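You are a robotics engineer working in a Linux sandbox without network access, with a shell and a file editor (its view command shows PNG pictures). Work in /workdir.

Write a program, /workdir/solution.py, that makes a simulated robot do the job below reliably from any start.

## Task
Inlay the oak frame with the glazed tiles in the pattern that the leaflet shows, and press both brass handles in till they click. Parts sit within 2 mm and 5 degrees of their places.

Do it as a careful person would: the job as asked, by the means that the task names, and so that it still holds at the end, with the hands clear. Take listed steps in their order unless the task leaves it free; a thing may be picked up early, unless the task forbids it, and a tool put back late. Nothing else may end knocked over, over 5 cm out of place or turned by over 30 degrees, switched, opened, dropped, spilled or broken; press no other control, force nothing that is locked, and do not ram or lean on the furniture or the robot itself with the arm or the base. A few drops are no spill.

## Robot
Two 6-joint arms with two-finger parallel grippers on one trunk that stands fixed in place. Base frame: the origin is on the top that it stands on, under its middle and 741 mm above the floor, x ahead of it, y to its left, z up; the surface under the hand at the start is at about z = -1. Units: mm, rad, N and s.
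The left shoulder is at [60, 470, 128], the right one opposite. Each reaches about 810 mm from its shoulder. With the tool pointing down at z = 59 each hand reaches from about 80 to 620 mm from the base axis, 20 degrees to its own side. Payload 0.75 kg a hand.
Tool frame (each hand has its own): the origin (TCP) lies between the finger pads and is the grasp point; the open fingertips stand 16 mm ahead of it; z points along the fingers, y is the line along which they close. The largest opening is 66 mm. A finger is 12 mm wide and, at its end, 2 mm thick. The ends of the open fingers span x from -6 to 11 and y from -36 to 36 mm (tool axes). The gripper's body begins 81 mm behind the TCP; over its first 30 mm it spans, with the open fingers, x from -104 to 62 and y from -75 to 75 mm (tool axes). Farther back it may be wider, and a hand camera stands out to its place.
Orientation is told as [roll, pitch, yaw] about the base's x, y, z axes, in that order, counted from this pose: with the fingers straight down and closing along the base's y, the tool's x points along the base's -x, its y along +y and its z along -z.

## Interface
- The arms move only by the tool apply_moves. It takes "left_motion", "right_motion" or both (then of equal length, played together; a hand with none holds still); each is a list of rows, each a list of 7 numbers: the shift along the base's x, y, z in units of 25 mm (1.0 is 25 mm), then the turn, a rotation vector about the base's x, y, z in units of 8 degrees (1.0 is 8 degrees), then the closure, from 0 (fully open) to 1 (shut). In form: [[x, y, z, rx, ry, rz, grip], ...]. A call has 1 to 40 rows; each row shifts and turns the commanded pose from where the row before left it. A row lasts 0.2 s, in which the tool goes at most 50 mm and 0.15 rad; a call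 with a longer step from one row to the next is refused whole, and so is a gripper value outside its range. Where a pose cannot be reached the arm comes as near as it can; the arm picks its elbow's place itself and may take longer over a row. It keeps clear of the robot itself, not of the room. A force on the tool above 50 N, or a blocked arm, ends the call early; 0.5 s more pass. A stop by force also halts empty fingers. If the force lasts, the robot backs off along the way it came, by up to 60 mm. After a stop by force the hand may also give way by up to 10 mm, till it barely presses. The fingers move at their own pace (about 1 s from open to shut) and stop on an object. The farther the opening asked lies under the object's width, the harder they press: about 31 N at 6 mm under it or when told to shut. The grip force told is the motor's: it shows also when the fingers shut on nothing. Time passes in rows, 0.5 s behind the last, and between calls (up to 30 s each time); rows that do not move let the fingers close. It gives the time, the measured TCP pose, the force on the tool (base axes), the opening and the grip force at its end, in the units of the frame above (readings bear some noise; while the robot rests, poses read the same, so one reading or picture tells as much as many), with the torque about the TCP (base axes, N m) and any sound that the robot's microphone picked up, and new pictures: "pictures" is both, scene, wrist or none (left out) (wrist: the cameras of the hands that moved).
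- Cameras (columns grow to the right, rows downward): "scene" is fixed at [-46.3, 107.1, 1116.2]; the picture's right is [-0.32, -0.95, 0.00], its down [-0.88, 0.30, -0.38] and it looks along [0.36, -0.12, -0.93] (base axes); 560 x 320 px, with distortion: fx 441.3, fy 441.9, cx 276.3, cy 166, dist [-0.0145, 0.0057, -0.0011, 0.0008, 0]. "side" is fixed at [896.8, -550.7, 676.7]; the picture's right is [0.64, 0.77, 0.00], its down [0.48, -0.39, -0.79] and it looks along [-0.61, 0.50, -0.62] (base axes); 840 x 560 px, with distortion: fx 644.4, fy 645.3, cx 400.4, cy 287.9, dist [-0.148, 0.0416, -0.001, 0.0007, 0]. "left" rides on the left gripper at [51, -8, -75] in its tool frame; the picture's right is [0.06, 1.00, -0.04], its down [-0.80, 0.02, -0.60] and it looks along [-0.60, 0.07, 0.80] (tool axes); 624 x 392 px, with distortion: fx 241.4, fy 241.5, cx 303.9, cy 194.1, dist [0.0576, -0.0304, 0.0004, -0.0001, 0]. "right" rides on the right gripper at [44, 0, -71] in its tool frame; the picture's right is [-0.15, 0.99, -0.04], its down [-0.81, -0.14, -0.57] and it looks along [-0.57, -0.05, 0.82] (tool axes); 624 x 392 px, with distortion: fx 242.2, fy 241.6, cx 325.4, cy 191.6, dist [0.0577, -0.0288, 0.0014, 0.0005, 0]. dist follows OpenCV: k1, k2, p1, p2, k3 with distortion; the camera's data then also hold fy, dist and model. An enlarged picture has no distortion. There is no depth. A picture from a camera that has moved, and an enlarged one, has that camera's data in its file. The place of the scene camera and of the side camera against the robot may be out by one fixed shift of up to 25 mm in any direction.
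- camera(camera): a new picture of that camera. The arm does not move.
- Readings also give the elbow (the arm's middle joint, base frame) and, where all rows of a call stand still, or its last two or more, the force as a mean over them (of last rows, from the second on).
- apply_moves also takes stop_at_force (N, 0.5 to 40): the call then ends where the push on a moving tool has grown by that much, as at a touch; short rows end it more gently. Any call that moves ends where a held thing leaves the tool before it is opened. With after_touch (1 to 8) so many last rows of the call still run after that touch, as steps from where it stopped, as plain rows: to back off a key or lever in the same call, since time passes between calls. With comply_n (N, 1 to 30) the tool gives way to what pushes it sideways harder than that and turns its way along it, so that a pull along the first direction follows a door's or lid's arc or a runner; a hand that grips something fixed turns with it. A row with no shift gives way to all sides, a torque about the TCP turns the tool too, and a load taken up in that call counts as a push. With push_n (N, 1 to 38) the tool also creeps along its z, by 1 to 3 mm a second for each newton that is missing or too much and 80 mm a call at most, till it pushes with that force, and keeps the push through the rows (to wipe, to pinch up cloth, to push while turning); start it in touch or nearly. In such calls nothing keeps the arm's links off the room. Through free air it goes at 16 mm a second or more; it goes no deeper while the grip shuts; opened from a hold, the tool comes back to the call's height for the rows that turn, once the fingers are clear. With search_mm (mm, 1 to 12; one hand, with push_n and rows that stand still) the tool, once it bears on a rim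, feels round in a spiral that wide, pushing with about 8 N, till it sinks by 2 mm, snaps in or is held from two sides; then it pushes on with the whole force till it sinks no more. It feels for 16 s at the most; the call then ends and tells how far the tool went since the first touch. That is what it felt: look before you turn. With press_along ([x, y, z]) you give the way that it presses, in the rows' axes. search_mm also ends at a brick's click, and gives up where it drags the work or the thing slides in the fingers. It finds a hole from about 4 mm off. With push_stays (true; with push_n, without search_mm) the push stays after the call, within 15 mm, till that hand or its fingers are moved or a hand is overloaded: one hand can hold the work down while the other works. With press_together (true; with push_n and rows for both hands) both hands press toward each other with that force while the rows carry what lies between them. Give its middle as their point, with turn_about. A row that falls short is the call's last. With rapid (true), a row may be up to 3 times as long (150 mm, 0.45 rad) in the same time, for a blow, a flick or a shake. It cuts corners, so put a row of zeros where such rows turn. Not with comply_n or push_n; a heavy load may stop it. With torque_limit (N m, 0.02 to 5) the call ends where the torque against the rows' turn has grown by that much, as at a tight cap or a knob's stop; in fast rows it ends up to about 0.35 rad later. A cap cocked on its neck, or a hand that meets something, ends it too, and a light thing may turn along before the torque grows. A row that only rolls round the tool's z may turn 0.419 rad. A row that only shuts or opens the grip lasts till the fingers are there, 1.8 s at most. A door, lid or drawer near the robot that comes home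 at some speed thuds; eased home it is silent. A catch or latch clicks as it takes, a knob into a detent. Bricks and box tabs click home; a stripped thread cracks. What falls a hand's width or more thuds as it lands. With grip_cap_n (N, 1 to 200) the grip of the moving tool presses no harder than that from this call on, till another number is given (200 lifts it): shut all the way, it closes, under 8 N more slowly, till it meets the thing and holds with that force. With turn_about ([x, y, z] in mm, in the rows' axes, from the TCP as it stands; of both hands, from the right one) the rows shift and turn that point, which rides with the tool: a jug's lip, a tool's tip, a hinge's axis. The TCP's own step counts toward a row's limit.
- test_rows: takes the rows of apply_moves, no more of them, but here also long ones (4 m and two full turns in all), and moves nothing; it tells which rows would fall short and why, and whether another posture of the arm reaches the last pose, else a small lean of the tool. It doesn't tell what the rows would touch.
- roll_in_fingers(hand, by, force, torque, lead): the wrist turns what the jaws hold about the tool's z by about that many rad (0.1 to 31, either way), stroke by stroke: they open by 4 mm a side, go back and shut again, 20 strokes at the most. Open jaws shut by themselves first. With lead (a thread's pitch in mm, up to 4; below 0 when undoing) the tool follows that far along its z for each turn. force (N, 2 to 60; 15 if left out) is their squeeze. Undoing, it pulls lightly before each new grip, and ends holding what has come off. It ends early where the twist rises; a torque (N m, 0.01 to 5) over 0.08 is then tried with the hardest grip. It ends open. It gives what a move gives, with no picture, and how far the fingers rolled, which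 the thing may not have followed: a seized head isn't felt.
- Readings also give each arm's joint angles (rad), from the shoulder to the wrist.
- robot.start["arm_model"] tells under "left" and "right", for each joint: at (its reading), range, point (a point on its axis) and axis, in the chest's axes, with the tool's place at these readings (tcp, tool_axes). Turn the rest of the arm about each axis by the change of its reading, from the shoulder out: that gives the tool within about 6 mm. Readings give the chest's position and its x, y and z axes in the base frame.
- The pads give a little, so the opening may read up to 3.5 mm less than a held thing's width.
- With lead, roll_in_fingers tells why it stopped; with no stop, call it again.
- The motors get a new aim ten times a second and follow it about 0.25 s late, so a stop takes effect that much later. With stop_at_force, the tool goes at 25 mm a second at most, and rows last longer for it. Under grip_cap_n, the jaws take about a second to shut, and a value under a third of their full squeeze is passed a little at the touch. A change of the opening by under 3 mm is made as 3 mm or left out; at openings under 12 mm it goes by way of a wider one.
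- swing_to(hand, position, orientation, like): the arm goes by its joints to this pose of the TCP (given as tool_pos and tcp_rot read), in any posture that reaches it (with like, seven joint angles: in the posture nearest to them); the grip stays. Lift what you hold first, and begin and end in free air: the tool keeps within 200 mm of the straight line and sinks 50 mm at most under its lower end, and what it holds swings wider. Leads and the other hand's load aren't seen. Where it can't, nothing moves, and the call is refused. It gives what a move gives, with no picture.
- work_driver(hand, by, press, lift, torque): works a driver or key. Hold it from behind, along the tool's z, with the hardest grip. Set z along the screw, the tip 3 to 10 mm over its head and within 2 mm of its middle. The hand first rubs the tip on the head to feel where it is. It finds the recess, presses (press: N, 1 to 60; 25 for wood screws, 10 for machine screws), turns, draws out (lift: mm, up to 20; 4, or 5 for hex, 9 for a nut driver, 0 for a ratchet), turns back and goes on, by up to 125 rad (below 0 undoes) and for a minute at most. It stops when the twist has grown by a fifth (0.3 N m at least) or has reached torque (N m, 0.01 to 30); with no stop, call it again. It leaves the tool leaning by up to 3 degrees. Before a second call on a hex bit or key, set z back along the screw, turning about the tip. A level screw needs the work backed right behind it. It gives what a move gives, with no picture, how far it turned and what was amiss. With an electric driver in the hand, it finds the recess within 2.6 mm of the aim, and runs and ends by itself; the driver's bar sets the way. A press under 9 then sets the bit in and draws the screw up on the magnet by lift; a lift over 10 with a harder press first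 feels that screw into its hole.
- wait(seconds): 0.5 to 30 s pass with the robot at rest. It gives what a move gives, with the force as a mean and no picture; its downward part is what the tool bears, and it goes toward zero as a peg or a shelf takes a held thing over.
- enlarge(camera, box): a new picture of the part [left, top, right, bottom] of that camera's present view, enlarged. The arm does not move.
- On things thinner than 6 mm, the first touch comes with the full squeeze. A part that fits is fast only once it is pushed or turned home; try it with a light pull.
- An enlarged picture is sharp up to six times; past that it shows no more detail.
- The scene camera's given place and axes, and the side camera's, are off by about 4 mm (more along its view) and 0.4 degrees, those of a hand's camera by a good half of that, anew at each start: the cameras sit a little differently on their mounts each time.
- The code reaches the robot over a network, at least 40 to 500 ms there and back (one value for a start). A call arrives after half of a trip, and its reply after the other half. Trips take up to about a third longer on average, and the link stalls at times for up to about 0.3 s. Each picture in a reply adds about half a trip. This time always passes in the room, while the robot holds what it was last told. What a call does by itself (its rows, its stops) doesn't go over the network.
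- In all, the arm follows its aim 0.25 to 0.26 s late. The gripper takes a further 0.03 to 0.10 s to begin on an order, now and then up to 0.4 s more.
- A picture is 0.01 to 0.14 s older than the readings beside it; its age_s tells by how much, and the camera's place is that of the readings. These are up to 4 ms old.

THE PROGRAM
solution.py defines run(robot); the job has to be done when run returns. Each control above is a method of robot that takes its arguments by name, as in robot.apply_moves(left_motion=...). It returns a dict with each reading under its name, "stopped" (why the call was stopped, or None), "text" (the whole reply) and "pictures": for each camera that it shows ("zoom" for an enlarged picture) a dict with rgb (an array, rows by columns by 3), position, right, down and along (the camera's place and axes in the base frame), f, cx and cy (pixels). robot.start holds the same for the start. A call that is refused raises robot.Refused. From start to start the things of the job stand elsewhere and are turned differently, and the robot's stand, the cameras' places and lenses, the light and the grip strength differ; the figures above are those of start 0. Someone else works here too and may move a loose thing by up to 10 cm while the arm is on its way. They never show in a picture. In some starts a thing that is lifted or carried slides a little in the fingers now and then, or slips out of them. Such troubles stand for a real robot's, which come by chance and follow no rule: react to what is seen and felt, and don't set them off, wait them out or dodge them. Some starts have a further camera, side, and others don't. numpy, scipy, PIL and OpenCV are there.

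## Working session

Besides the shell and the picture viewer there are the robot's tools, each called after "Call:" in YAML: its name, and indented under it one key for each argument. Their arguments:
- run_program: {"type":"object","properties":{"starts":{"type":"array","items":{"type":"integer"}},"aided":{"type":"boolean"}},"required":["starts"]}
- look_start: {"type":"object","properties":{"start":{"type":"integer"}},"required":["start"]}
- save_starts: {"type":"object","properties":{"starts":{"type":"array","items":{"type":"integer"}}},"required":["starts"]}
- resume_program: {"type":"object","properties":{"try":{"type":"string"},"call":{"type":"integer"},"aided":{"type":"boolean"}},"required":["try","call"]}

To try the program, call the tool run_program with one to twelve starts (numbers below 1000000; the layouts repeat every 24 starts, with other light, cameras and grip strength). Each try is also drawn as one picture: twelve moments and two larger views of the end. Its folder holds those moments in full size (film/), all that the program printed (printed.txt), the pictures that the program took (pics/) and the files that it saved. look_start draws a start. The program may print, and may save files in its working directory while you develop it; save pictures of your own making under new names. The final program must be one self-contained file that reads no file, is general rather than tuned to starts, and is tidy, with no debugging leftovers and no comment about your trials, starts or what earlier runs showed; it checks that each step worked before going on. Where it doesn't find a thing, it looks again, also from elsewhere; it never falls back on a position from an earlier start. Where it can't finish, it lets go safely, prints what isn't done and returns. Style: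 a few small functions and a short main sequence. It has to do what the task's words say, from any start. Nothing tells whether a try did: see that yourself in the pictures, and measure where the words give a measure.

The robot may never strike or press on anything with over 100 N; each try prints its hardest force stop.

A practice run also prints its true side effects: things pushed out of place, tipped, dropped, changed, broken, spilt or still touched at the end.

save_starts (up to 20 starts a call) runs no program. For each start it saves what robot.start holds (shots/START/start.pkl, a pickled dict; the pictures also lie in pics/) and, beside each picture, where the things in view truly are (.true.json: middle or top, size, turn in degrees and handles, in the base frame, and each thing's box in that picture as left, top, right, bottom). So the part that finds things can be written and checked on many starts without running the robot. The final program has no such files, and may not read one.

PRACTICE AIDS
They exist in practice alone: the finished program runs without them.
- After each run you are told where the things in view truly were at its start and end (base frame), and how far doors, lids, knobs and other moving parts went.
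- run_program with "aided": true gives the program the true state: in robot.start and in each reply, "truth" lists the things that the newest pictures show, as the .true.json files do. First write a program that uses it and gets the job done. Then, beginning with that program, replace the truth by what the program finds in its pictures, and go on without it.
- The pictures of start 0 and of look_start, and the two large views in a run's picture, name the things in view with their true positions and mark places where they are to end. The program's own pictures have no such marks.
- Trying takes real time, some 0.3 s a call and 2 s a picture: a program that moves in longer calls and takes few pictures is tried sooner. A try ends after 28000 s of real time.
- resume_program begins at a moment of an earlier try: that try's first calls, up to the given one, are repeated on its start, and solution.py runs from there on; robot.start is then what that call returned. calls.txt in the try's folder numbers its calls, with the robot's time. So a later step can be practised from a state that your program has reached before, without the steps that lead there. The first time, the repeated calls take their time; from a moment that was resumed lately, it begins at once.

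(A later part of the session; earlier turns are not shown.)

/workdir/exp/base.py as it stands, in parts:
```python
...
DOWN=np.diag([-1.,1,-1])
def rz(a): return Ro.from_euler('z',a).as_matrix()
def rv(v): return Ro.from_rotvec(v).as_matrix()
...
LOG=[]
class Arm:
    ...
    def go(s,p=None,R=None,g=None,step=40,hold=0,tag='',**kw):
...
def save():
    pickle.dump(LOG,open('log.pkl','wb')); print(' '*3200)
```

```bash
cd /workdir; d=$(ls -d runs/* | tail -1); ls $d; cat $d/printed.txt | sed 's/  */ /g'
```

```text
calls.txt
film
film.png
log.pkl
pics
printed.txt
solution.py
go t 3.0 cmd [330. 20. 120.] err [-1.4 -2. -2.4] rot [-0.19 0.42 -0.12] F [-4.8 -7.8 -1.7] w 66.1 
t: 3.0
left_tool_pos: [396.1, 470.9, 248.2]
left_tcp_rot: [0.0, 0.014, 0.0]
left_wrist_force: [2.7, 0.8, 2.0]
left_moment: [-0.05, 0.18, 0.0]
left_width: 66.1
left_gripper_force: 0.1
left_joint angles: [-0.003, -0.066, 0.0, 1.583, 0.0, 1.641, -0.003]
left_elbow: [99.0, 470.1, 431.1]
right_tool_pos: [328.6, 18.0, 117.6]
right_tcp_rot: [0.004, 0.007, 0.948]
right_wrist_force: [-4.8, -7.8, -1.7]
right_moment: [0.09, -0.09, -0.03]
right_width: 66.1
right_gripper_force: 0.0
right_joint angles: [1.066, 0.817, 0.0, 0.663, 0.005, 1.669, 0.119]
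right_elbow: [184.9, -243.0, 290.1]
right joints allow a turn about the tool's z of: [2.793, -3.142]
chest position: [0.1, 0.2, 127.9]
chest axes: [[1.0, 0.0, 0.0], [0.0, 1.0, 0.0], [0.0, 0.0, 1.0]]
hold t 4.6 cmd [330. 20. 120.] err [-1.2 -1.5 -2. ] rot [-0.18 0.34 -0.06] F [-1.9 -2.9 0.8] w 66.1 
hold t 6.0 cmd [330. 20. 120.] err [-1.2 -1.5 -2. ] rot [-0.18 0.34 -0.06] F [-2.9 -3.4 0.2] w 66.1 
step t 6.9 cmd [331. 20. 120.] err [-2.1 -1.6 -2.5] rot [-0.23 0.37 0.06] F [-5.3 -8.7 -1.8] w 66.1 
step t 7.7 cmd [332. 20. 120.] err [-1.6 -0.8 -2.9] rot [-0.13 0.31 0.06] F [-5.2 -9.2 -1.9] w 66.1 
step t 8.6 cmd [333. 20. 120.] err [-1.2 -1.1 -3.2] rot [-0.13 0.31 0.06] F [-4.4 -8.5 -3.1] w 66.1 
step t 9.4 cmd [334. 20. 120.] err [-2.2 -1.1 -3.1] rot [-0.23 0.37 0.06] F [-4.5 -8.9 -2.7] w 66.1 
step t 10.3 cmd [335. 20. 120.] err [-1.5 -0.1 -2.4] rot [-0.13 0.31 0.06] F [-5.6 -9.3 -3.1] w 66.1 
step t 11.2 cmd [336. 20. 120.] err [-1.1 -0.1 -2.6] rot [-0.13 0.31 0.06] F [-5.2 -9.5 -3. ] w 66.1 
step t 12.0 cmd [335. 20. 120.] err [-0.1 -0.2 -2.6] rot [-0.13 0.31 0.06] F [1.2 1.1 0.9] w 66.1 
step t 12.9 cmd [334. 20. 120.] err [ 0.8 -0.4 -3.1] rot [-0.19 0.42 0.06] F [1.9 3. 1.9] w 66.1 
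step t 13.7 cmd [333. 20. 120.] err [ 1.1 -1.3 -5.9] rot [-0.43 0.59 0.06] F [3.6 4.8 1.9] w 66.1 
step t 14.6 cmd [332. 20. 120.] err [ 1.5 -2.1 -9.6] rot [-0.82 0.73 0.06] F [5.1 8. 1.5] w 66.1 
step t 15.4 cmd [331. 20. 120.] err [ 1.5 -2.1 -11.8] rot [-1.01 0.86 0.06] F [4.5 7.4 2.4] w 66.1 
step t 16.3 cmd [330. 20. 120.] err [ 1.7 -2. -13. ] rot [-1.1 0.93 0.06] F [6. 9.5 1.9] w 66.1 
step t 17.1 cmd [329. 20. 120.] err [ 1.7 -1.9 -14.2] rot [-1.27 0.98 0.06] F [ 5.7 10.7 1.8] w 66.1 
step t 18.0 cmd [328. 20. 120.] err [ 1.7 -2.3 -16.4] rot [-1.38 1.12 0.11] F [ 6.5 11.4 0.6] w 66.1 
step t 18.9 cmd [327. 20. 120.] err [ 1.8 -2.2 -17.1] rot [-1.45 1.03 0.11] F [ 6.4 12.5 1.4] w 66.1 
step t 19.7 cmd [326. 20. 120.] err [ 1.8 -2.7 -16.5] rot [-1.45 1.03 0.11] F [ 6.8 10.7 1.7] w 66.1 
step t 20.6 cmd [327. 20. 120.] err [ 0.3 -2.4 -16.5] rot [-1.45 1.03 0.11] F [ 3.2 7.1 -0.7] w 66.1 
step t 21.4 cmd [328. 20. 120.] err [ -0.7 -2.4 -16.5] rot [-1.45 1.03 0.11] F [ 2. 4.5 -0.4] w 66.1 
step t 22.3 cmd [329. 20. 120.] err [ -1.7 -2.4 -16.5] rot [-1.45 1.03 0.11] F [ 0.5 -0.1 -1. ] w 66.1 
step t 23.1 cmd [330. 20. 120.] err [ -1.8 -0.9 -12.8] rot [-1.01 0.86 0.06] F [-2.6 -3.4 -3.5] w 66.1 
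step t 24.0 cmd [330. 21. 120.] err [ -1.6 -1.2 -10.4] rot [-0.77 0.69 0.06] F [-2.7 -5.1 -2.4] w 66.1 
step t 24.9 cmd [330. 22. 120.] err [-1.1 -1.3 -6.3] rot [-0.46 0.54 0.06] F [-4.3 -6.4 -2.6] w 66.1 
step t 25.7 cmd [330. 23. 120.] err [-0.5 -1.4 -2.7] rot [-0.13 0.31 0.06] F [-5.2 -9.7 -2.1] w 66.1 
step t 26.6 cmd [330. 24. 120.] err [ 0.1 -1.3 -3. ] rot [-0.13 0.31 0.06] F [-4.9 -9.8 -2.3] w 66.1 
step t 27.4 cmd [330. 25. 120.] err [ 0.6 -1.5 -3.8] rot [-0.13 0.31 0.06] F [-5.3 -9.4 -2.7] w 66.1 
step t 28.3 cmd [330. 26. 120.] err [ 0.8 -1.8 -3.2] rot [-0.13 0.31 0.06] F [ -5.5 -10.4 -2.4] w 66.1 
step t 29.1 cmd [330. 25. 120.] err [ 0.7 -1. -3.6] rot [-0.23 0.37 0.06] F [2. 3.3 1.5] w 66.1 
step t 30.0 cmd [330. 24. 120.] err [ 0.5 -0.9 -6.1] rot [-0.43 0.59 0.06] F [2.5 5.5 2.1] w 66.1 
step t 30.8 cmd [330. 23. 120.] err [ 0. -0.3 -9.9] rot [-0.73 0.66 0.06] F [4.2 7.1 2.2] w 66.1 
step t 31.7 cmd [330. 22. 120.] err [ -0.4 -0.2 -13. ] rot [-1.1 0.93 0.06] F [5.4 9.7 1.1] w 66.1 
step t 32.5 cmd [330. 21. 120.] err [ -1.3 -0.5 -17.9] rot [-1.54 1.1 0.06] F [ 7.2 13. 2.1] w 66.1 
step t 33.4 cmd [330. 20. 120.] err [ -1.1 0. -18.2] rot [-1.54 1.1 0.06] F [ 7.6 12.7 1.2] w 66.1 
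step t 34.2 cmd [330. 19. 120.] err [ -1.3 -0.7 -17.4] rot [-1.49 1.07 0.06] F [ 7.2 12.6 1. ] w 66.1 
step t 35.1 cmd [330. 18. 120.] err [ -1.5 -0.7 -16.7] rot [-1.49 1.07 0.06] F [ 6. 11.5 0.6] w 66.1 
step t 36.0 cmd [330. 17. 120.] err [ -1.5 0.3 -16.8] rot [-1.49 1.07 0.06] F [ 6. 12.7 1.2] w 66.1 
step t 36.8 cmd [330. 16. 120.] err [ -1.8 0. -17.6] rot [-1.54 1.1 0.06] F [ 6.8 11.9 1.3] w 66.1 
step t 37.7 cmd [330. 17. 120.] err [ -2.2 -1.7 -17.2] rot [-1.54 1.1 0.06] F [ 2.3 4.6 -0.3] w 66.1 
step t 38.5 cmd [330. 18. 120.] err [ -1.2 -1.4 -15.1] rot [-1.15 0.96 0.06] F [-1.5 -2.8 -1.8] w 66.1 
step t 39.4 cmd [330. 19. 120.] err [-0.7 -1.1 -9.7] rot [-0.68 0.63 0.06] F [-3.1 -5.4 -2.3] w 66.1 
step t 40.2 cmd [330. 20. 120.] err [-0.1 -1.9 -7.2] rot [-0.47 0.62 0.06] F [-3.9 -6.9 -2.5] w 66.1 
step t 41.1 cmd [330. 20. 121.] err [-0.3 -1.7 -7.5] rot [-0.47 0.62 0.06] F [-3.7 -6.9 -2.3] w 66.1 
step t 41.9 cmd [330. 20. 122.] err [-0.2 -1.2 -6.4] rot [-0.38 0.55 0.06] F [-4.6 -8.5 -2.4] w 66.1 
step t 42.8 cmd [330. 20. 123.] err [ 0.1 -1. -4.2] rot [-0.23 0.37 0.06] F [-5.6 -9.1 -2.2] w 66.1 
step t 43.6 cmd [330. 20. 124.] err [ 0. -1. -3.2] rot [-0.1 0.35 0.06] F [-4.5 -9.1 -2. ] w 66.1 
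step t 44.5 cmd [330. 20. 125.] err [ 0.2 -0.8 -2.7] rot [-0.1 0.35 0.06] F [-4.8 -9.7 -1.5] w 66.1 
step t 45.3 cmd [330. 20. 126.] err [ 0.2 -0.8 -3.7] rot [-0.1 0.35 0.06] F [-1.5 -2.6 -0.5] w 66.1 
step t 46.2 cmd [330. 20. 125.] err [ 0.2 -0.8 -2.7] rot [-0.1 0.35 0.06] F [-1.4 -1.8 0.2] w 66.1 
step t 47.1 cmd [330. 20. 124.] err [ 0.2 -0.8 -1.7] rot [-0.1 0.35 0.06] F [3. 2.7 2. ] w 66.1 
step t 47.9 cmd [330. 20. 123.] err [ 0. -0.7 -2.6] rot [-0.23 0.37 0.06] F [0. 0.4 0.7] w 66.1 
step t 48.8 cmd [330. 20. 122.] err [ 0.1 -0.4 -1.6] rot [-0.1 0.35 0.06] F [ 0.6 -0.7 1.7] w 66.1 
step t 49.6 cmd [330. 20. 121.] err [ 0. -1.2 -4.6] rot [-0.41 0.51 0.06] F [2.3 4.5 2.1] w 66.1 
step t 50.5 cmd [330. 20. 120.] err [ 0.2 -0.9 -3.6] rot [-0.32 0.44 0.06] F [1.1 3.3 3. ] w 66.1 
step t 51.3 cmd [330. 20. 119.] err [ 0. -1.3 -6.3] rot [-0.46 0.54 0.06] F [2.8 5.2 2.1] w 66.1 
step t 52.2 cmd [330. 20. 118.] err [ 0. -1.3 -5.4] rot [-0.46 0.54 0.06] F [1.3 1.5 1.2] w 66.1 
step t 53.0 cmd [330. 20. 117.] err [ 0.3 -0.8 -4.8] rot [-0.41 0.51 0.06] F [3. 4.4 2.3] w 66.1 
step t 54.0 cmd [330. 20. 116.] err [-0.3 -1.4 -7.7] rot [-0.52 0.65 0.06] F [2.5 5.9 1.8] w 66.1 
step t 54.9 cmd [330. 20. 117.] err [-0.3 -1.4 -8.7] rot [-0.52 0.65 0.06] F [-1.1 -2. -1.1] w 66.1 
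step t 55.7 cmd [330. 20. 118.] err [-0.4 -1.6 -9.4] rot [-0.68 0.63 0.06] F [-2.5 -5.2 -2.7] w 66.1 
step t 56.6 cmd [330. 20. 119.] err [ -0.2 -1.9 -10.1] rot [-0.73 0.66 0.06] F [-3.9 -4.8 -2.1] w 66.1 
step t 57.4 cmd [330. 20. 120.] err [-0.2 -1.3 -7.5] rot [-0.43 0.59 0.06] F [-4.1 -7.9 -1.7] w 66.1 
turn t 58.3 cmd [330. 20. 120.] err [ 0. -1.4 -7.5] rot [-0.5 0.49 -0.21] F [-0.5 -0.3 -0.3] w 66.1 
turn t 59.1 cmd [330. 20. 120.] err [ 0.2 -1.5 -7.5] rot [-0.5 0.49 -0.54] F [0.2 1. 0.7] w 66.1 
turn t 60.0 cmd [330. 20. 120.] err [-0.2 -1.3 -7.5] rot [-0.47 0.53 -0.13] F [-2.5 -4.4 -1.8] w 66.1 
turn t 60.9 cmd [330. 20. 120.] err [ 0. -1.4 -7.5] rot [-0.51 0.48 -0.45] F [ 0.5 0.7 -0.7] w 66.1 
turn t 61.7 cmd [330. 20. 120.] err [ 0.2 -1.5 -7.5] rot [-0.51 0.48 0.05] F [0.2 1.5 0.7] w 66.1 
turn t 62.6 cmd [330. 20. 120.] err [ 0.7 -1.5 -7.6] rot [-0.57 0.39 0.15] F [1.1 0.1 0.5] w 66.1 
turn t 63.4 cmd [330. 20. 120.] err [ 0.2 -1.3 -7.6] rot [-0.47 0.53 0.47] F [-2.2 -3.6 -1.3] w 66.1 
turn t 64.3 cmd [330. 20. 120.] err [ 0.5 -1.4 -7.6] rot [-0.49 0.49 0.17] F [1.5 0.5 0. ] w 66.1 
turn t 65.1 cmd [330. 20. 120.] err [ 0.7 -1.5 -7.6] rot [-0.56 0.4 0.16] F [ 0.5 1. -0.1] w 66.1 
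turn t 66.0 cmd [330. 20. 120.] err [ 0.3 -1.3 -7.6] rot [-0.53 0.53 0.48] F [-1.8 -3.6 -1.3] w 66.1 
35.556665658950806
right hand would fall short: row 1 (row 1: the arm is stretched; short by 337.0 mm and 0.0 rad; no clear posture reaches the last pose from here)
{'stopped': None, 'text': 'right hand would fall short: row 3, 4 (row 3: joint 6 at its end (1 is at the shoulder); short by 2.0 mm and 0.995 rad; another posture of the arm reaches the last pose)', 'right hand would fall short': 'row 3, 4 (row 3: joint 6 at its end (1 is at the shoulder); short by 2.0 mm and 0.995 rad; another posture of the arm reaches the last pose)', 'pictures': {}}
 
```

```bash
cd /workdir; python3 - <<'E'
import json,glob
for i in (9,12,20,23,17):
    names={}
    for f in glob.glob(f'/workdir/shots/{i}/pics/*.true.json'):
        for t in json.load(open(f))['things']:
            if t['tilt']>30: print(i,f[-16:],t)
E
cat exp/base.py > solution.py; cat >> solution.py <<'E'
def px(pic,X):
    d=np.array(X)-pic['position']; z=d@pic['along']; x,y=d@pic['right']/z,d@pic['down']/z
    r2=x*x+y*y; k=pic['dist']; s=1+k[0]*r2+k[1]*r2*r2
    return np.array([pic['cx']+pic['f']*x*s,pic['cy']+pic['f']*y*s]),z
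def zoom(robot,cam,pic,X,size,tag=''):
    u,z=px(pic,X); h=size/2*pic['f']/z; H,W=pic['rgb'].shape[:2]
    r=robot.enlarge(camera=cam,box=[max(0,u[0]-h),max(0,u[1]-h*.6),min(W,u[0]+h),min(H,u[1]+h*.6)])
    LOG.append(dict(tag=tag,cam=cam,r=r)); return r
def run(robot):
    a=Arm(robot,'right'); b=Arm(robot,'left'); t0=time.time()
    P=robot.start['pictures']
    for cam in ('scene','side'):
        for X in [(335,40,20),(330,330,20),(350,-280,20),(470,420,20),(470,-380,20)]:
            zoom(robot,cam,P[cam],X,380 if X[1]==40 else 260,'cal')
    print(time.time()-t0)
    for p,yaw in [((300,10,150),0.0),((300,-20,110),0.7),((335,-10,130),1.57),((340,40,100),3.1),((330,0,80),2.3)]:
        a.go(p,rz(yaw)@DOWN); r=a.go(hold=2,pictures='wrist',tag='view')
        zoom(robot,'right',r['pictures']['right'],(335,40,20),150,'z')
    print(time.time()-t0)
    r=a.go((300,-20,130),rz(0.)@DOWN); r=b.go((300,130,130),rz(-1.57)@rv([0,-0.9,0])@DOWN,hold=3,pictures='wrist',tag='fing')
    pl=r['pictures']['left']
    zoom(robot,'left',pl,(300,10,140),110,'fing')
    a.go(R=rz(1.57)@DOWN,p=(300,-60,110)); zoom(robot,'left',pl,(300,-60,120),130,'fing');zoom(robot,'left',pl,(300,-60,170),330,'fing')
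    a.go(g=1.,hold=5); zoom(robot,'left',pl,(300,-60,120),130,'fing')
    print(a.r['text'])
    save()
E
```

```text
9 0_side.true.json {'name': 'red small triangle tile', 'centre': [168.0, 253.0, 12.0], 'size': [31.0, 31.0, 13.0], 'yaw': -85.0, 'tilt': 41, 'foot_top_z': [-3.0, 27.0], 'box': [388, 400, 411, 414]}
9 _scene.true.json {'name': 'red small triangle tile', 'centre': [168.0, 253.0, 12.0], 'size': [31.0, 31.0, 13.0], 'yaw': -85.0, 'tilt': 41, 'foot_top_z': [-3.0, 27.0], 'box': [292, 229, 299, 237]}
9 _right.true.json {'name': 'red small triangle tile', 'centre': [168.0, 253.0, 12.0], 'size': [31.0, 31.0, 13.0], 'yaw': -85.0, 'tilt': 41, 'foot_top_z': [-3.0, 27.0]}
9 0_left.true.json {'name': 'red small triangle tile', 'centre': [168.0, 253.0, 12.0], 'size': [31.0, 31.0, 13.0], 'yaw': -85.0, 'tilt': 41, 'foot_top_z': [-3.0, 27.0]}
12 0_side.true.json {'name': 'red small triangle tile', 'centre': [316.0, 506.0, 8.0], 'size': [31.0, 31.0, 13.0], 'yaw': 174.0, 'tilt': 90, 'foot_top_z': [-7.0, 24.0], 'box': [269, 452, 302, 493]}
12 _scene.true.json {'name': 'red small triangle tile', 'centre': [316.0, 506.0, 8.0], 'size': [31.0, 31.0, 13.0], 'yaw': 174.0, 'tilt': 90, 'foot_top_z': [-7.0, 24.0], 'box': [411, 204, 418, 213]}
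12 _right.true.json {'name': 'red small triangle tile', 'centre': [316.0, 506.0, 8.0], 'size': [31.0, 31.0, 13.0], 'yaw': 174.0, 'tilt': 90, 'foot_top_z': [-7.0, 24.0]}
12 0_left.true.json {'name': 'red small triangle tile', 'centre': [316.0, 506.0, 8.0], 'size': [31.0, 31.0, 13.0], 'yaw': 174.0, 'tilt': 90, 'foot_top_z': [-7.0, 24.0], 'box': [500, 87, 521, 115]}
20 0_side.true.json {'name': 'red small triangle tile', 'centre': [429.0, 507.0, 7.0], 'size': [31.0, 31.0, 13.0], 'yaw': -128.0, 'tilt': 90, 'foot_top_z': [-9.0, 22.0], 'box': [187, 399, 201, 411]}
20 _scene.true.json {'name': 'red small triangle tile', 'centre': [429.0, 507.0, 7.0], 'size': [31.0, 31.0, 13.0], 'yaw': -128.0, 'tilt': 90, 'foot_top_z': [-9.0, 22.0], 'box': [119, 116, 127, 125]}
20 _right.true.json {'name': 'red small triangle tile', 'centre': [429.0, 507.0, 7.0], 'size': [31.0, 31.0, 13.0], 'yaw': -128.0, 'tilt': 90, 'foot_top_z': [-9.0, 22.0]}
20 0_left.true.json {'name': 'red small triangle tile', 'centre': [429.0, 507.0, 7.0], 'size': [31.0, 31.0, 13.0], 'yaw': -128.0, 'tilt': 90, 'foot_top_z': [-9.0, 22.0], 'box': [313, 100, 324, 123]}
23 0_side.true.json {'name': 'red small triangle tile', 'centre': [210.0, 472.0, 9.0], 'size': [31.0, 31.0, 13.0], 'yaw': -133.0, 'tilt': 90, 'foot_top_z': [-6.0, 24.0], 'box': [345, 444, 362, 456]}
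23 _scene.true.json {'name': 'red small triangle tile', 'centre': [210.0, 472.0, 9.0], 'size': [31.0, 31.0, 13.0], 'yaw': -133.0, 'tilt': 90, 'foot_top_z': [-6.0, 24.0], 'box': [461, 216, 474, 227]}
23 _right.true.json {'name': 'red small triangle tile', 'centre': [210.0, 472.0, 9.0], 'size': [31.0, 31.0, 13.0], 'yaw': -133.0, 'tilt': 90, 'foot_top_z': [-6.0, 24.0]}
23 0_left.true.json {'name': 'red small triangle tile', 'centre': [210.0, 472.0, 9.0], 'size': [31.0, 31.0, 13.0], 'yaw': -133.0, 'tilt': 90, 'foot_top_z': [-6.0, 24.0]}
17 0_side.true.json {'name': 'white large triangle tile', 'centre': [167.0, -240.0, 9.0], 'size': [65.0, 32.0, 13.0], 'yaw': 84.0, 'tilt': 36, 'foot_top_z': [-6.0, 25.0], 'box': [476, 235, 492, 254]}
17 _scene.true.json {'name': 'white large triangle tile', 'centre': [167.0, -240.0, 9.0], 'size': [65.0, 32.0, 13.0], 'yaw': 84.0, 'tilt': 36, 'foot_top_z': [-6.0, 25.0], 'box': [344, 187, 366, 201]}
17 _right.true.json {'name': 'white large triangle tile', 'centre': [167.0, -240.0, 9.0], 'size': [65.0, 32.0, 13.0], 'yaw': 84.0, 'tilt': 36, 'foot_top_z': [-6.0, 25.0], 'box': [368, 15, 416, 44]}
17 0_left.true.json {'name': 'white large triangle tile', 'centre': [167.0, -240.0, 9.0], 'size': [65.0, 32.0, 13.0], 'yaw': 84.0, 'tilt': 36, 'foot_top_z': [-6.0, 25.0]}
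```

Call:
run_program:
  starts: [0]
  aided: true

```text
start 0: the program ran to its end; ended at 36 s after 33 calls; force stops 0; side effects: none; picture: runs/006_start0/film.png
truly, at the start (base frame, mm): red square tile middle [490.0, -364.0, 17.0], turned -142.0 degrees; red square tile middle [261.0, 276.0, 17.0], turned -76.0 degrees; yellow square tile middle [521.0, 436.0, 17.0], turned -16.0 degrees; yellow square tile middle [274.0, 429.0, 17.0], turned 138.0 degrees; teal square tile middle [219.0, -390.0, 17.0], turned 144.0 degrees; teal square tile middle [354.0, -154.0, 17.0], turned 78.0 degrees; teal square tile middle [324.0, -320.0, 17.0], turned 164.0 degrees; teal square tile middle [376.0, 334.0, 17.0], turned -32.0 degrees; white large triangle tile middle [339.0, -253.0, 17.0], turned 167.0 degrees; white large triangle tile middle [349.0, 485.0, 17.0], turned -16.0 degrees; white large triangle tile middle [340.0, 271.0, 17.0], turned 165.0 degrees; white large triangle tile middle [198.0, 411.0, 5.0], turned 94.0 degrees; yellow large triangle tile middle [423.0, -447.0, 8.0], turned 125.0 degrees; yellow large triangle tile middle [342.0, -380.0, 17.0], turned -44.0 degrees; red small triangle tile middle [418.0, -147.0, 17.0], turned 117.0 degrees; red small triangle tile middle [478.0, 390.0, 17.0], turned 17.0 degrees
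truly, at the end (base frame, mm): red square tile middle [490.0, -364.0, 17.0], turned -142.0 degrees; red square tile middle [261.0, 276.0, 17.0], turned -76.0 degrees; yellow square tile middle [521.0, 436.0, 17.0], turned -16.0 degrees; yellow square tile middle [274.0, 429.0, 17.0], turned 138.0 degrees; teal square tile middle [219.0, -390.0, 17.0], turned 144.0 degrees; teal square tile middle [354.0, -154.0, 17.0], turned 78.0 degrees; teal square tile middle [324.0, -320.0, 17.0], turned 164.0 degrees; teal square tile middle [376.0, 334.0, 17.0], turned -32.0 degrees; white large triangle tile middle [339.0, -253.0, 17.0], turned 167.0 degrees; white large triangle tile middle [349.0, 485.0, 17.0], turned -16.0 degrees; white large triangle tile middle [340.0, 271.0, 17.0], turned 165.0 degrees; white large triangle tile middle [198.0, 411.0, 5.0], turned 94.0 degrees; yellow large triangle tile middle [423.0, -447.0, 8.0], turned 125.0 degrees; yellow large triangle tile middle [342.0, -380.0, 17.0], turned -44.0 degrees; red small triangle tile middle [418.0, -147.0, 17.0], turned 117.0 degrees; red small triangle tile middle [478.0, 390.0, 17.0], turned 17.0 degrees
```

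```bash
cd /workdir; cat > mont.py <<'E'
import sys,cv2,numpy as np,os
def mont(ims,cols=3,w=624,out='tmp/a.png',names=None):
    L=[]
    for k,i in enumerate(ims):
        i=cv2.resize(i,(w,int(round(i.shape[0]*w/i.shape[1]))),interpolation=cv2.INTER_AREA) if i.shape[1]!=w else i.copy()
        if names: cv2.putText(i,str(names[k]),(4,14),0,0.45,(255,255,0),1)
        L.append(i)
    h=max(i.shape[0] for i in L); rows=(len(L)+cols-1)//cols
    o=np.zeros((rows*h,cols*w,3),np.uint8)
    for k,i in enumerate(L): o[k//cols*h:k//cols*h+i.shape[0],k%cols*w:k%cols*w+w]=i
    cv2.imwrite(out,o)
if __name__=='__main__':
    fs=sys.argv[3:]; mont([cv2.imread(f) for f in fs],int(sys.argv[1]),int(sys.argv[2]),names=[os.path.basename(f)[:-4] for f in fs])
E
d=$(ls -d runs/* | tail -1); ls $d/pics/*.png | wc -l; head -3 $d/printed.txt; python3 mont.py 3 624 $(ls $d/pics/*.png | tail -15)
```

```text
29
4.586616039276123
17.638473749160767
t: 35.7
```

View /workdir/tmp/a.png

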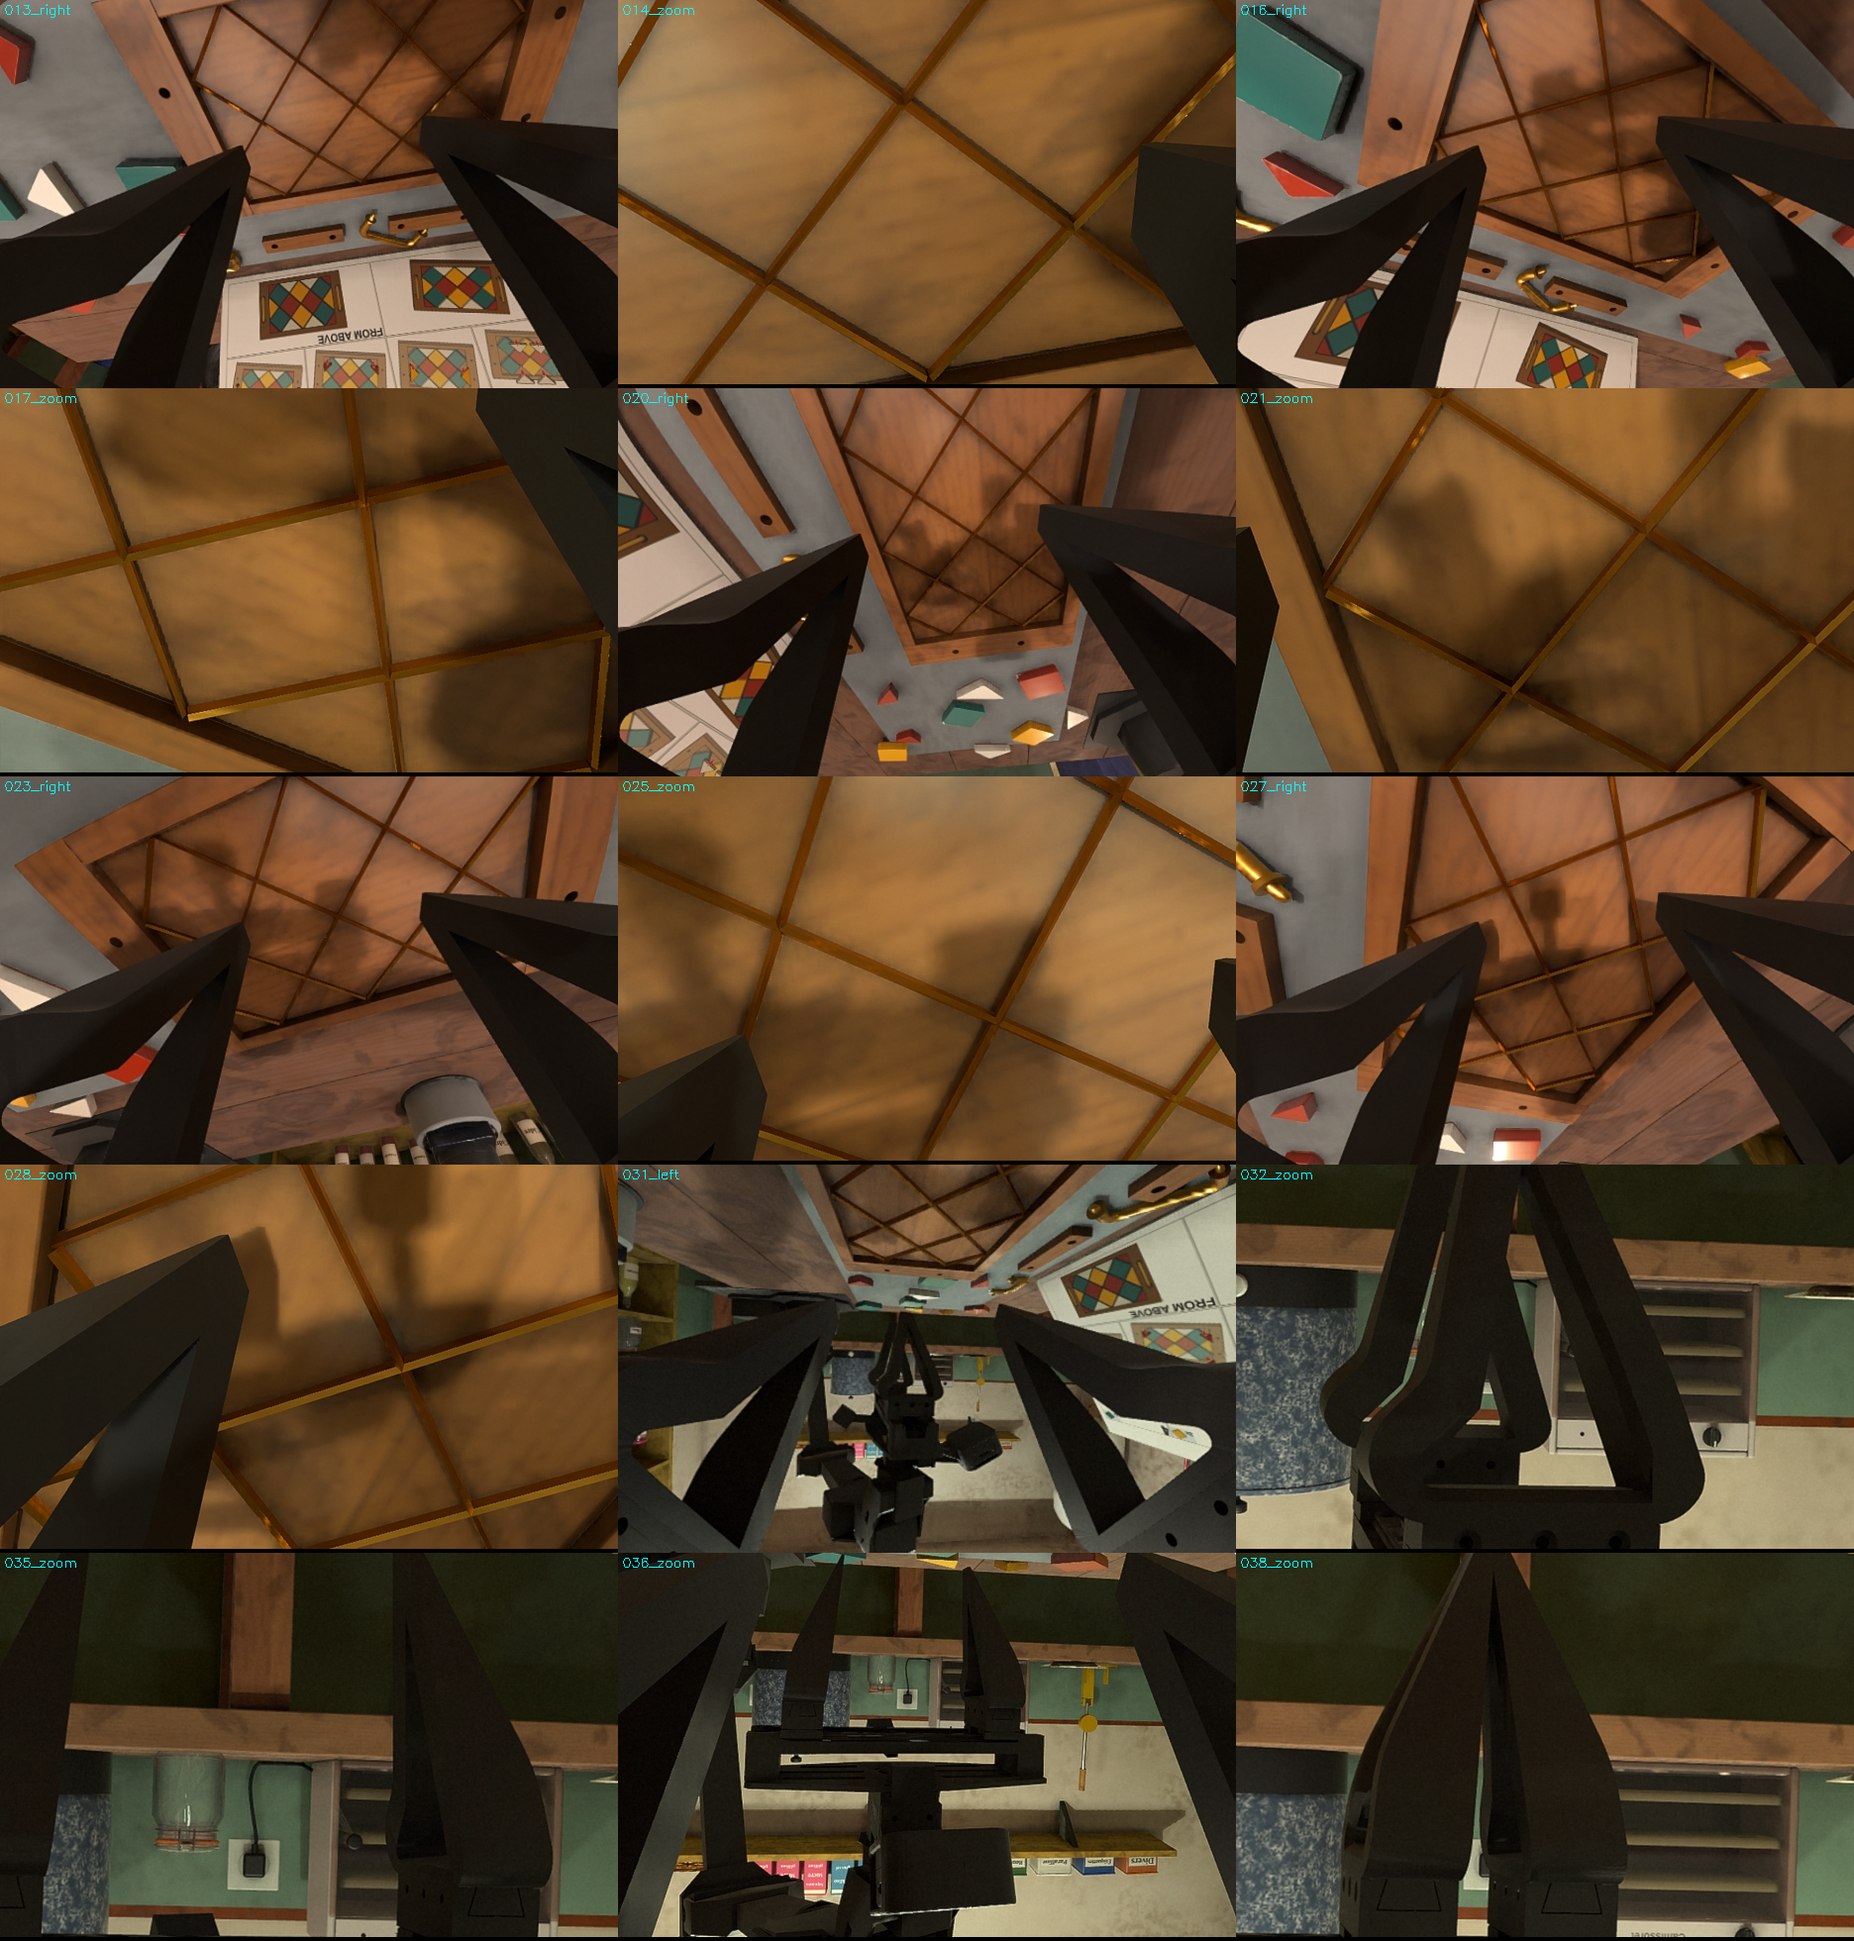

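```bash
cd /workdir; cat >> exp/base.py <<'E'
def px(pic,X):
    d=np.array(X)-pic['position']; z=d@pic['along']; x,y=d@pic['right']/z,d@pic['down']/z
    r2=x*x+y*y; k=pic['dist']; s=1+k[0]*r2+k[1]*r2*r2
    return np.array([pic['cx']+pic['f']*x*s,pic['cy']+pic['f']*y*s]),z
def zoom(robot,cam,pic,X,size,tag=''):
    u,z=px(pic,X); h=size/2*pic['f']/z; H,W=pic['rgb'].shape[:2]
    try: r=robot.enlarge(camera=cam,box=[max(0,u[0]-h),max(0,u[1]-h*.6),min(W,u[0]+h),min(H,u[1]+h*.6)])
    except robot.Refused as e: print(e); return
    LOG.append(dict(tag=tag,cam=cam,r=r)); return r
def zbox(robot,cam,box,tag=''):
    r=robot.enlarge(camera=cam,box=box); LOG.append(dict(tag=tag,cam=cam,r=r)); return r
E
cat exp/base.py > solution.py; cat >> solution.py <<'E'
def run(robot):
    a=Arm(robot,'right'); b=Arm(robot,'left'); t0=time.time()
    a.go((350,-450,250),DOWN)
    b.go((330,400,200),DOWN)
    X=np.array([316,506,8.])
    for yaw in (-1.57,-.7,0,1.57):
        r=b.go(X+rz(yaw)@[-20,0,70],rz(yaw)@DOWN,hold=2,pictures='wrist',tag='stand')
        zoom(robot,'left',r['pictures']['left'],X,110,'z')
    r=zbox(robot,'left',[0,0,624,392]); print(r['text'])
    b.go(b.cp+[0,0,60])
    T=[t for t in robot.start['truth'] if t['centre'][1]>100 and t['tilt']==0]
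    for kind in ('square','large'):
        t=[t for t in T if kind in t['name']][0]; X=np.array(t['centre']); print(t)
        r=b.go(X+[-30,0,45],rv([0,-.5,0])@DOWN,hold=2,pictures='wrist',tag=kind)
        zoom(robot,'left',r['pictures']['left'],X,100,'z')
        b.go(b.cp+[0,0,60])
        r=b.go(X+[0,0,60],rv([0,.5,0])@DOWN,hold=2,pictures='wrist',tag=kind)
        zoom(robot,'left',r['pictures']['left'],X,140,'z')
        b.go(b.cp+[0,0,60])
    save()
E
```

```text
(no output)
```

Call:
run_program:
  starts: [12]
  aided: true

```text
start 12: the program ran to its end; ended at 35 s after 24 calls; force stops 0; side effects: none; picture: runs/007_start12/film.png
truly, at the start (base frame, mm): red square tile middle [305.0, -312.0, 11.0], turned 3.0 degrees; red square tile middle [322.0, -425.0, 7.0], turned 98.0 degrees; yellow square tile middle [351.0, -168.0, 11.0], turned 27.0 degrees; yellow square tile middle [383.0, -371.0, 11.0], turned -102.0 degrees; teal square tile middle [289.0, 422.0, 11.0], turned 133.0 degrees; teal square tile middle [225.0, 359.0, 11.0], turned -4.0 degrees; teal square tile middle [481.0, 501.0, 9.0], turned 49.0 degrees; teal square tile middle [368.0, 406.0, 11.0], turned 13.0 degrees; white large triangle tile middle [483.0, -268.0, 11.0], turned 116.0 degrees; white large triangle tile middle [465.0, -394.0, 11.0], turned -83.0 degrees; white large triangle tile middle [131.0, -309.0, -1.0], turned -121.0 degrees; white large triangle tile middle [137.0, 281.0, -1.0], turned -166.0 degrees; yellow large triangle tile middle [465.0, 420.0, 11.0], turned 14.0 degrees; yellow large triangle tile middle [345.0, 240.0, 11.0], turned -11.0 degrees; red small triangle tile middle [477.0, -135.0, 11.0], turned 48.0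 degrees; red small triangle tile middle [316.0, 506.0, 8.0], turned 174.0 degrees
truly, at the end (base frame, mm): red square tile middle [305.0, -312.0, 11.0], turned 3.0 degrees; red square tile middle [322.0, -425.0, 7.0], turned 98.0 degrees; yellow square tile middle [351.0, -168.0, 11.0], turned 27.0 degrees; yellow square tile middle [383.0, -371.0, 11.0], turned -102.0 degrees; teal square tile middle [289.0, 422.0, 11.0], turned 133.0 degrees; teal square tile middle [225.0, 359.0, 11.0], turned -4.0 degrees; teal square tile middle [481.0, 501.0, 9.0], turned 49.0 degrees; teal square tile middle [368.0, 406.0, 11.0], turned 13.0 degrees; white large triangle tile middle [483.0, -268.0, 11.0], turned 116.0 degrees; white large triangle tile middle [465.0, -394.0, 11.0], turned -83.0 degrees; white large triangle tile middle [131.0, -309.0, -1.0], turned -121.0 degrees; white large triangle tile middle [137.0, 281.0, -1.0], turned -166.0 degrees; yellow large triangle tile middle [465.0, 420.0, 11.0], turned 14.0 degrees; yellow large triangle tile middle [345.0, 240.0, 11.0], turned -11.0 degrees; red small triangle tile middle [477.0, -135.0, 11.0], turned 48.0 degrees; red small triangle tile middle [316.0, 506.0, 8.0], turned 174.0 degrees
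```

```bash
cd /workdir; d=$(ls -d runs/* | tail -1); head -5 $d/printed.txt | cut -c1-300; python3 mont.py 3 624 $(ls $d/pics/*zoom.png)
```

```text
1.00 times; it has an f, cx and cy of its own
{'name': 'teal square tile', 'centre': [289.0, 422.0, 11.0], 'size': [50.0, 50.0, 13.0], 'yaw': 133.0, 'tilt': 0, 'foot_top_z': [5.0, 18.0]}
{'name': 'white large triangle tile', 'centre': [137.0, 281.0, -1.0], 'size': [65.0, 32.0, 13.0], 'yaw': -166.0, 'tilt': 0, 'foot_top_z': [-7.0, 6.0]}
                                                                                                                                                                                                                                                                                                            
```

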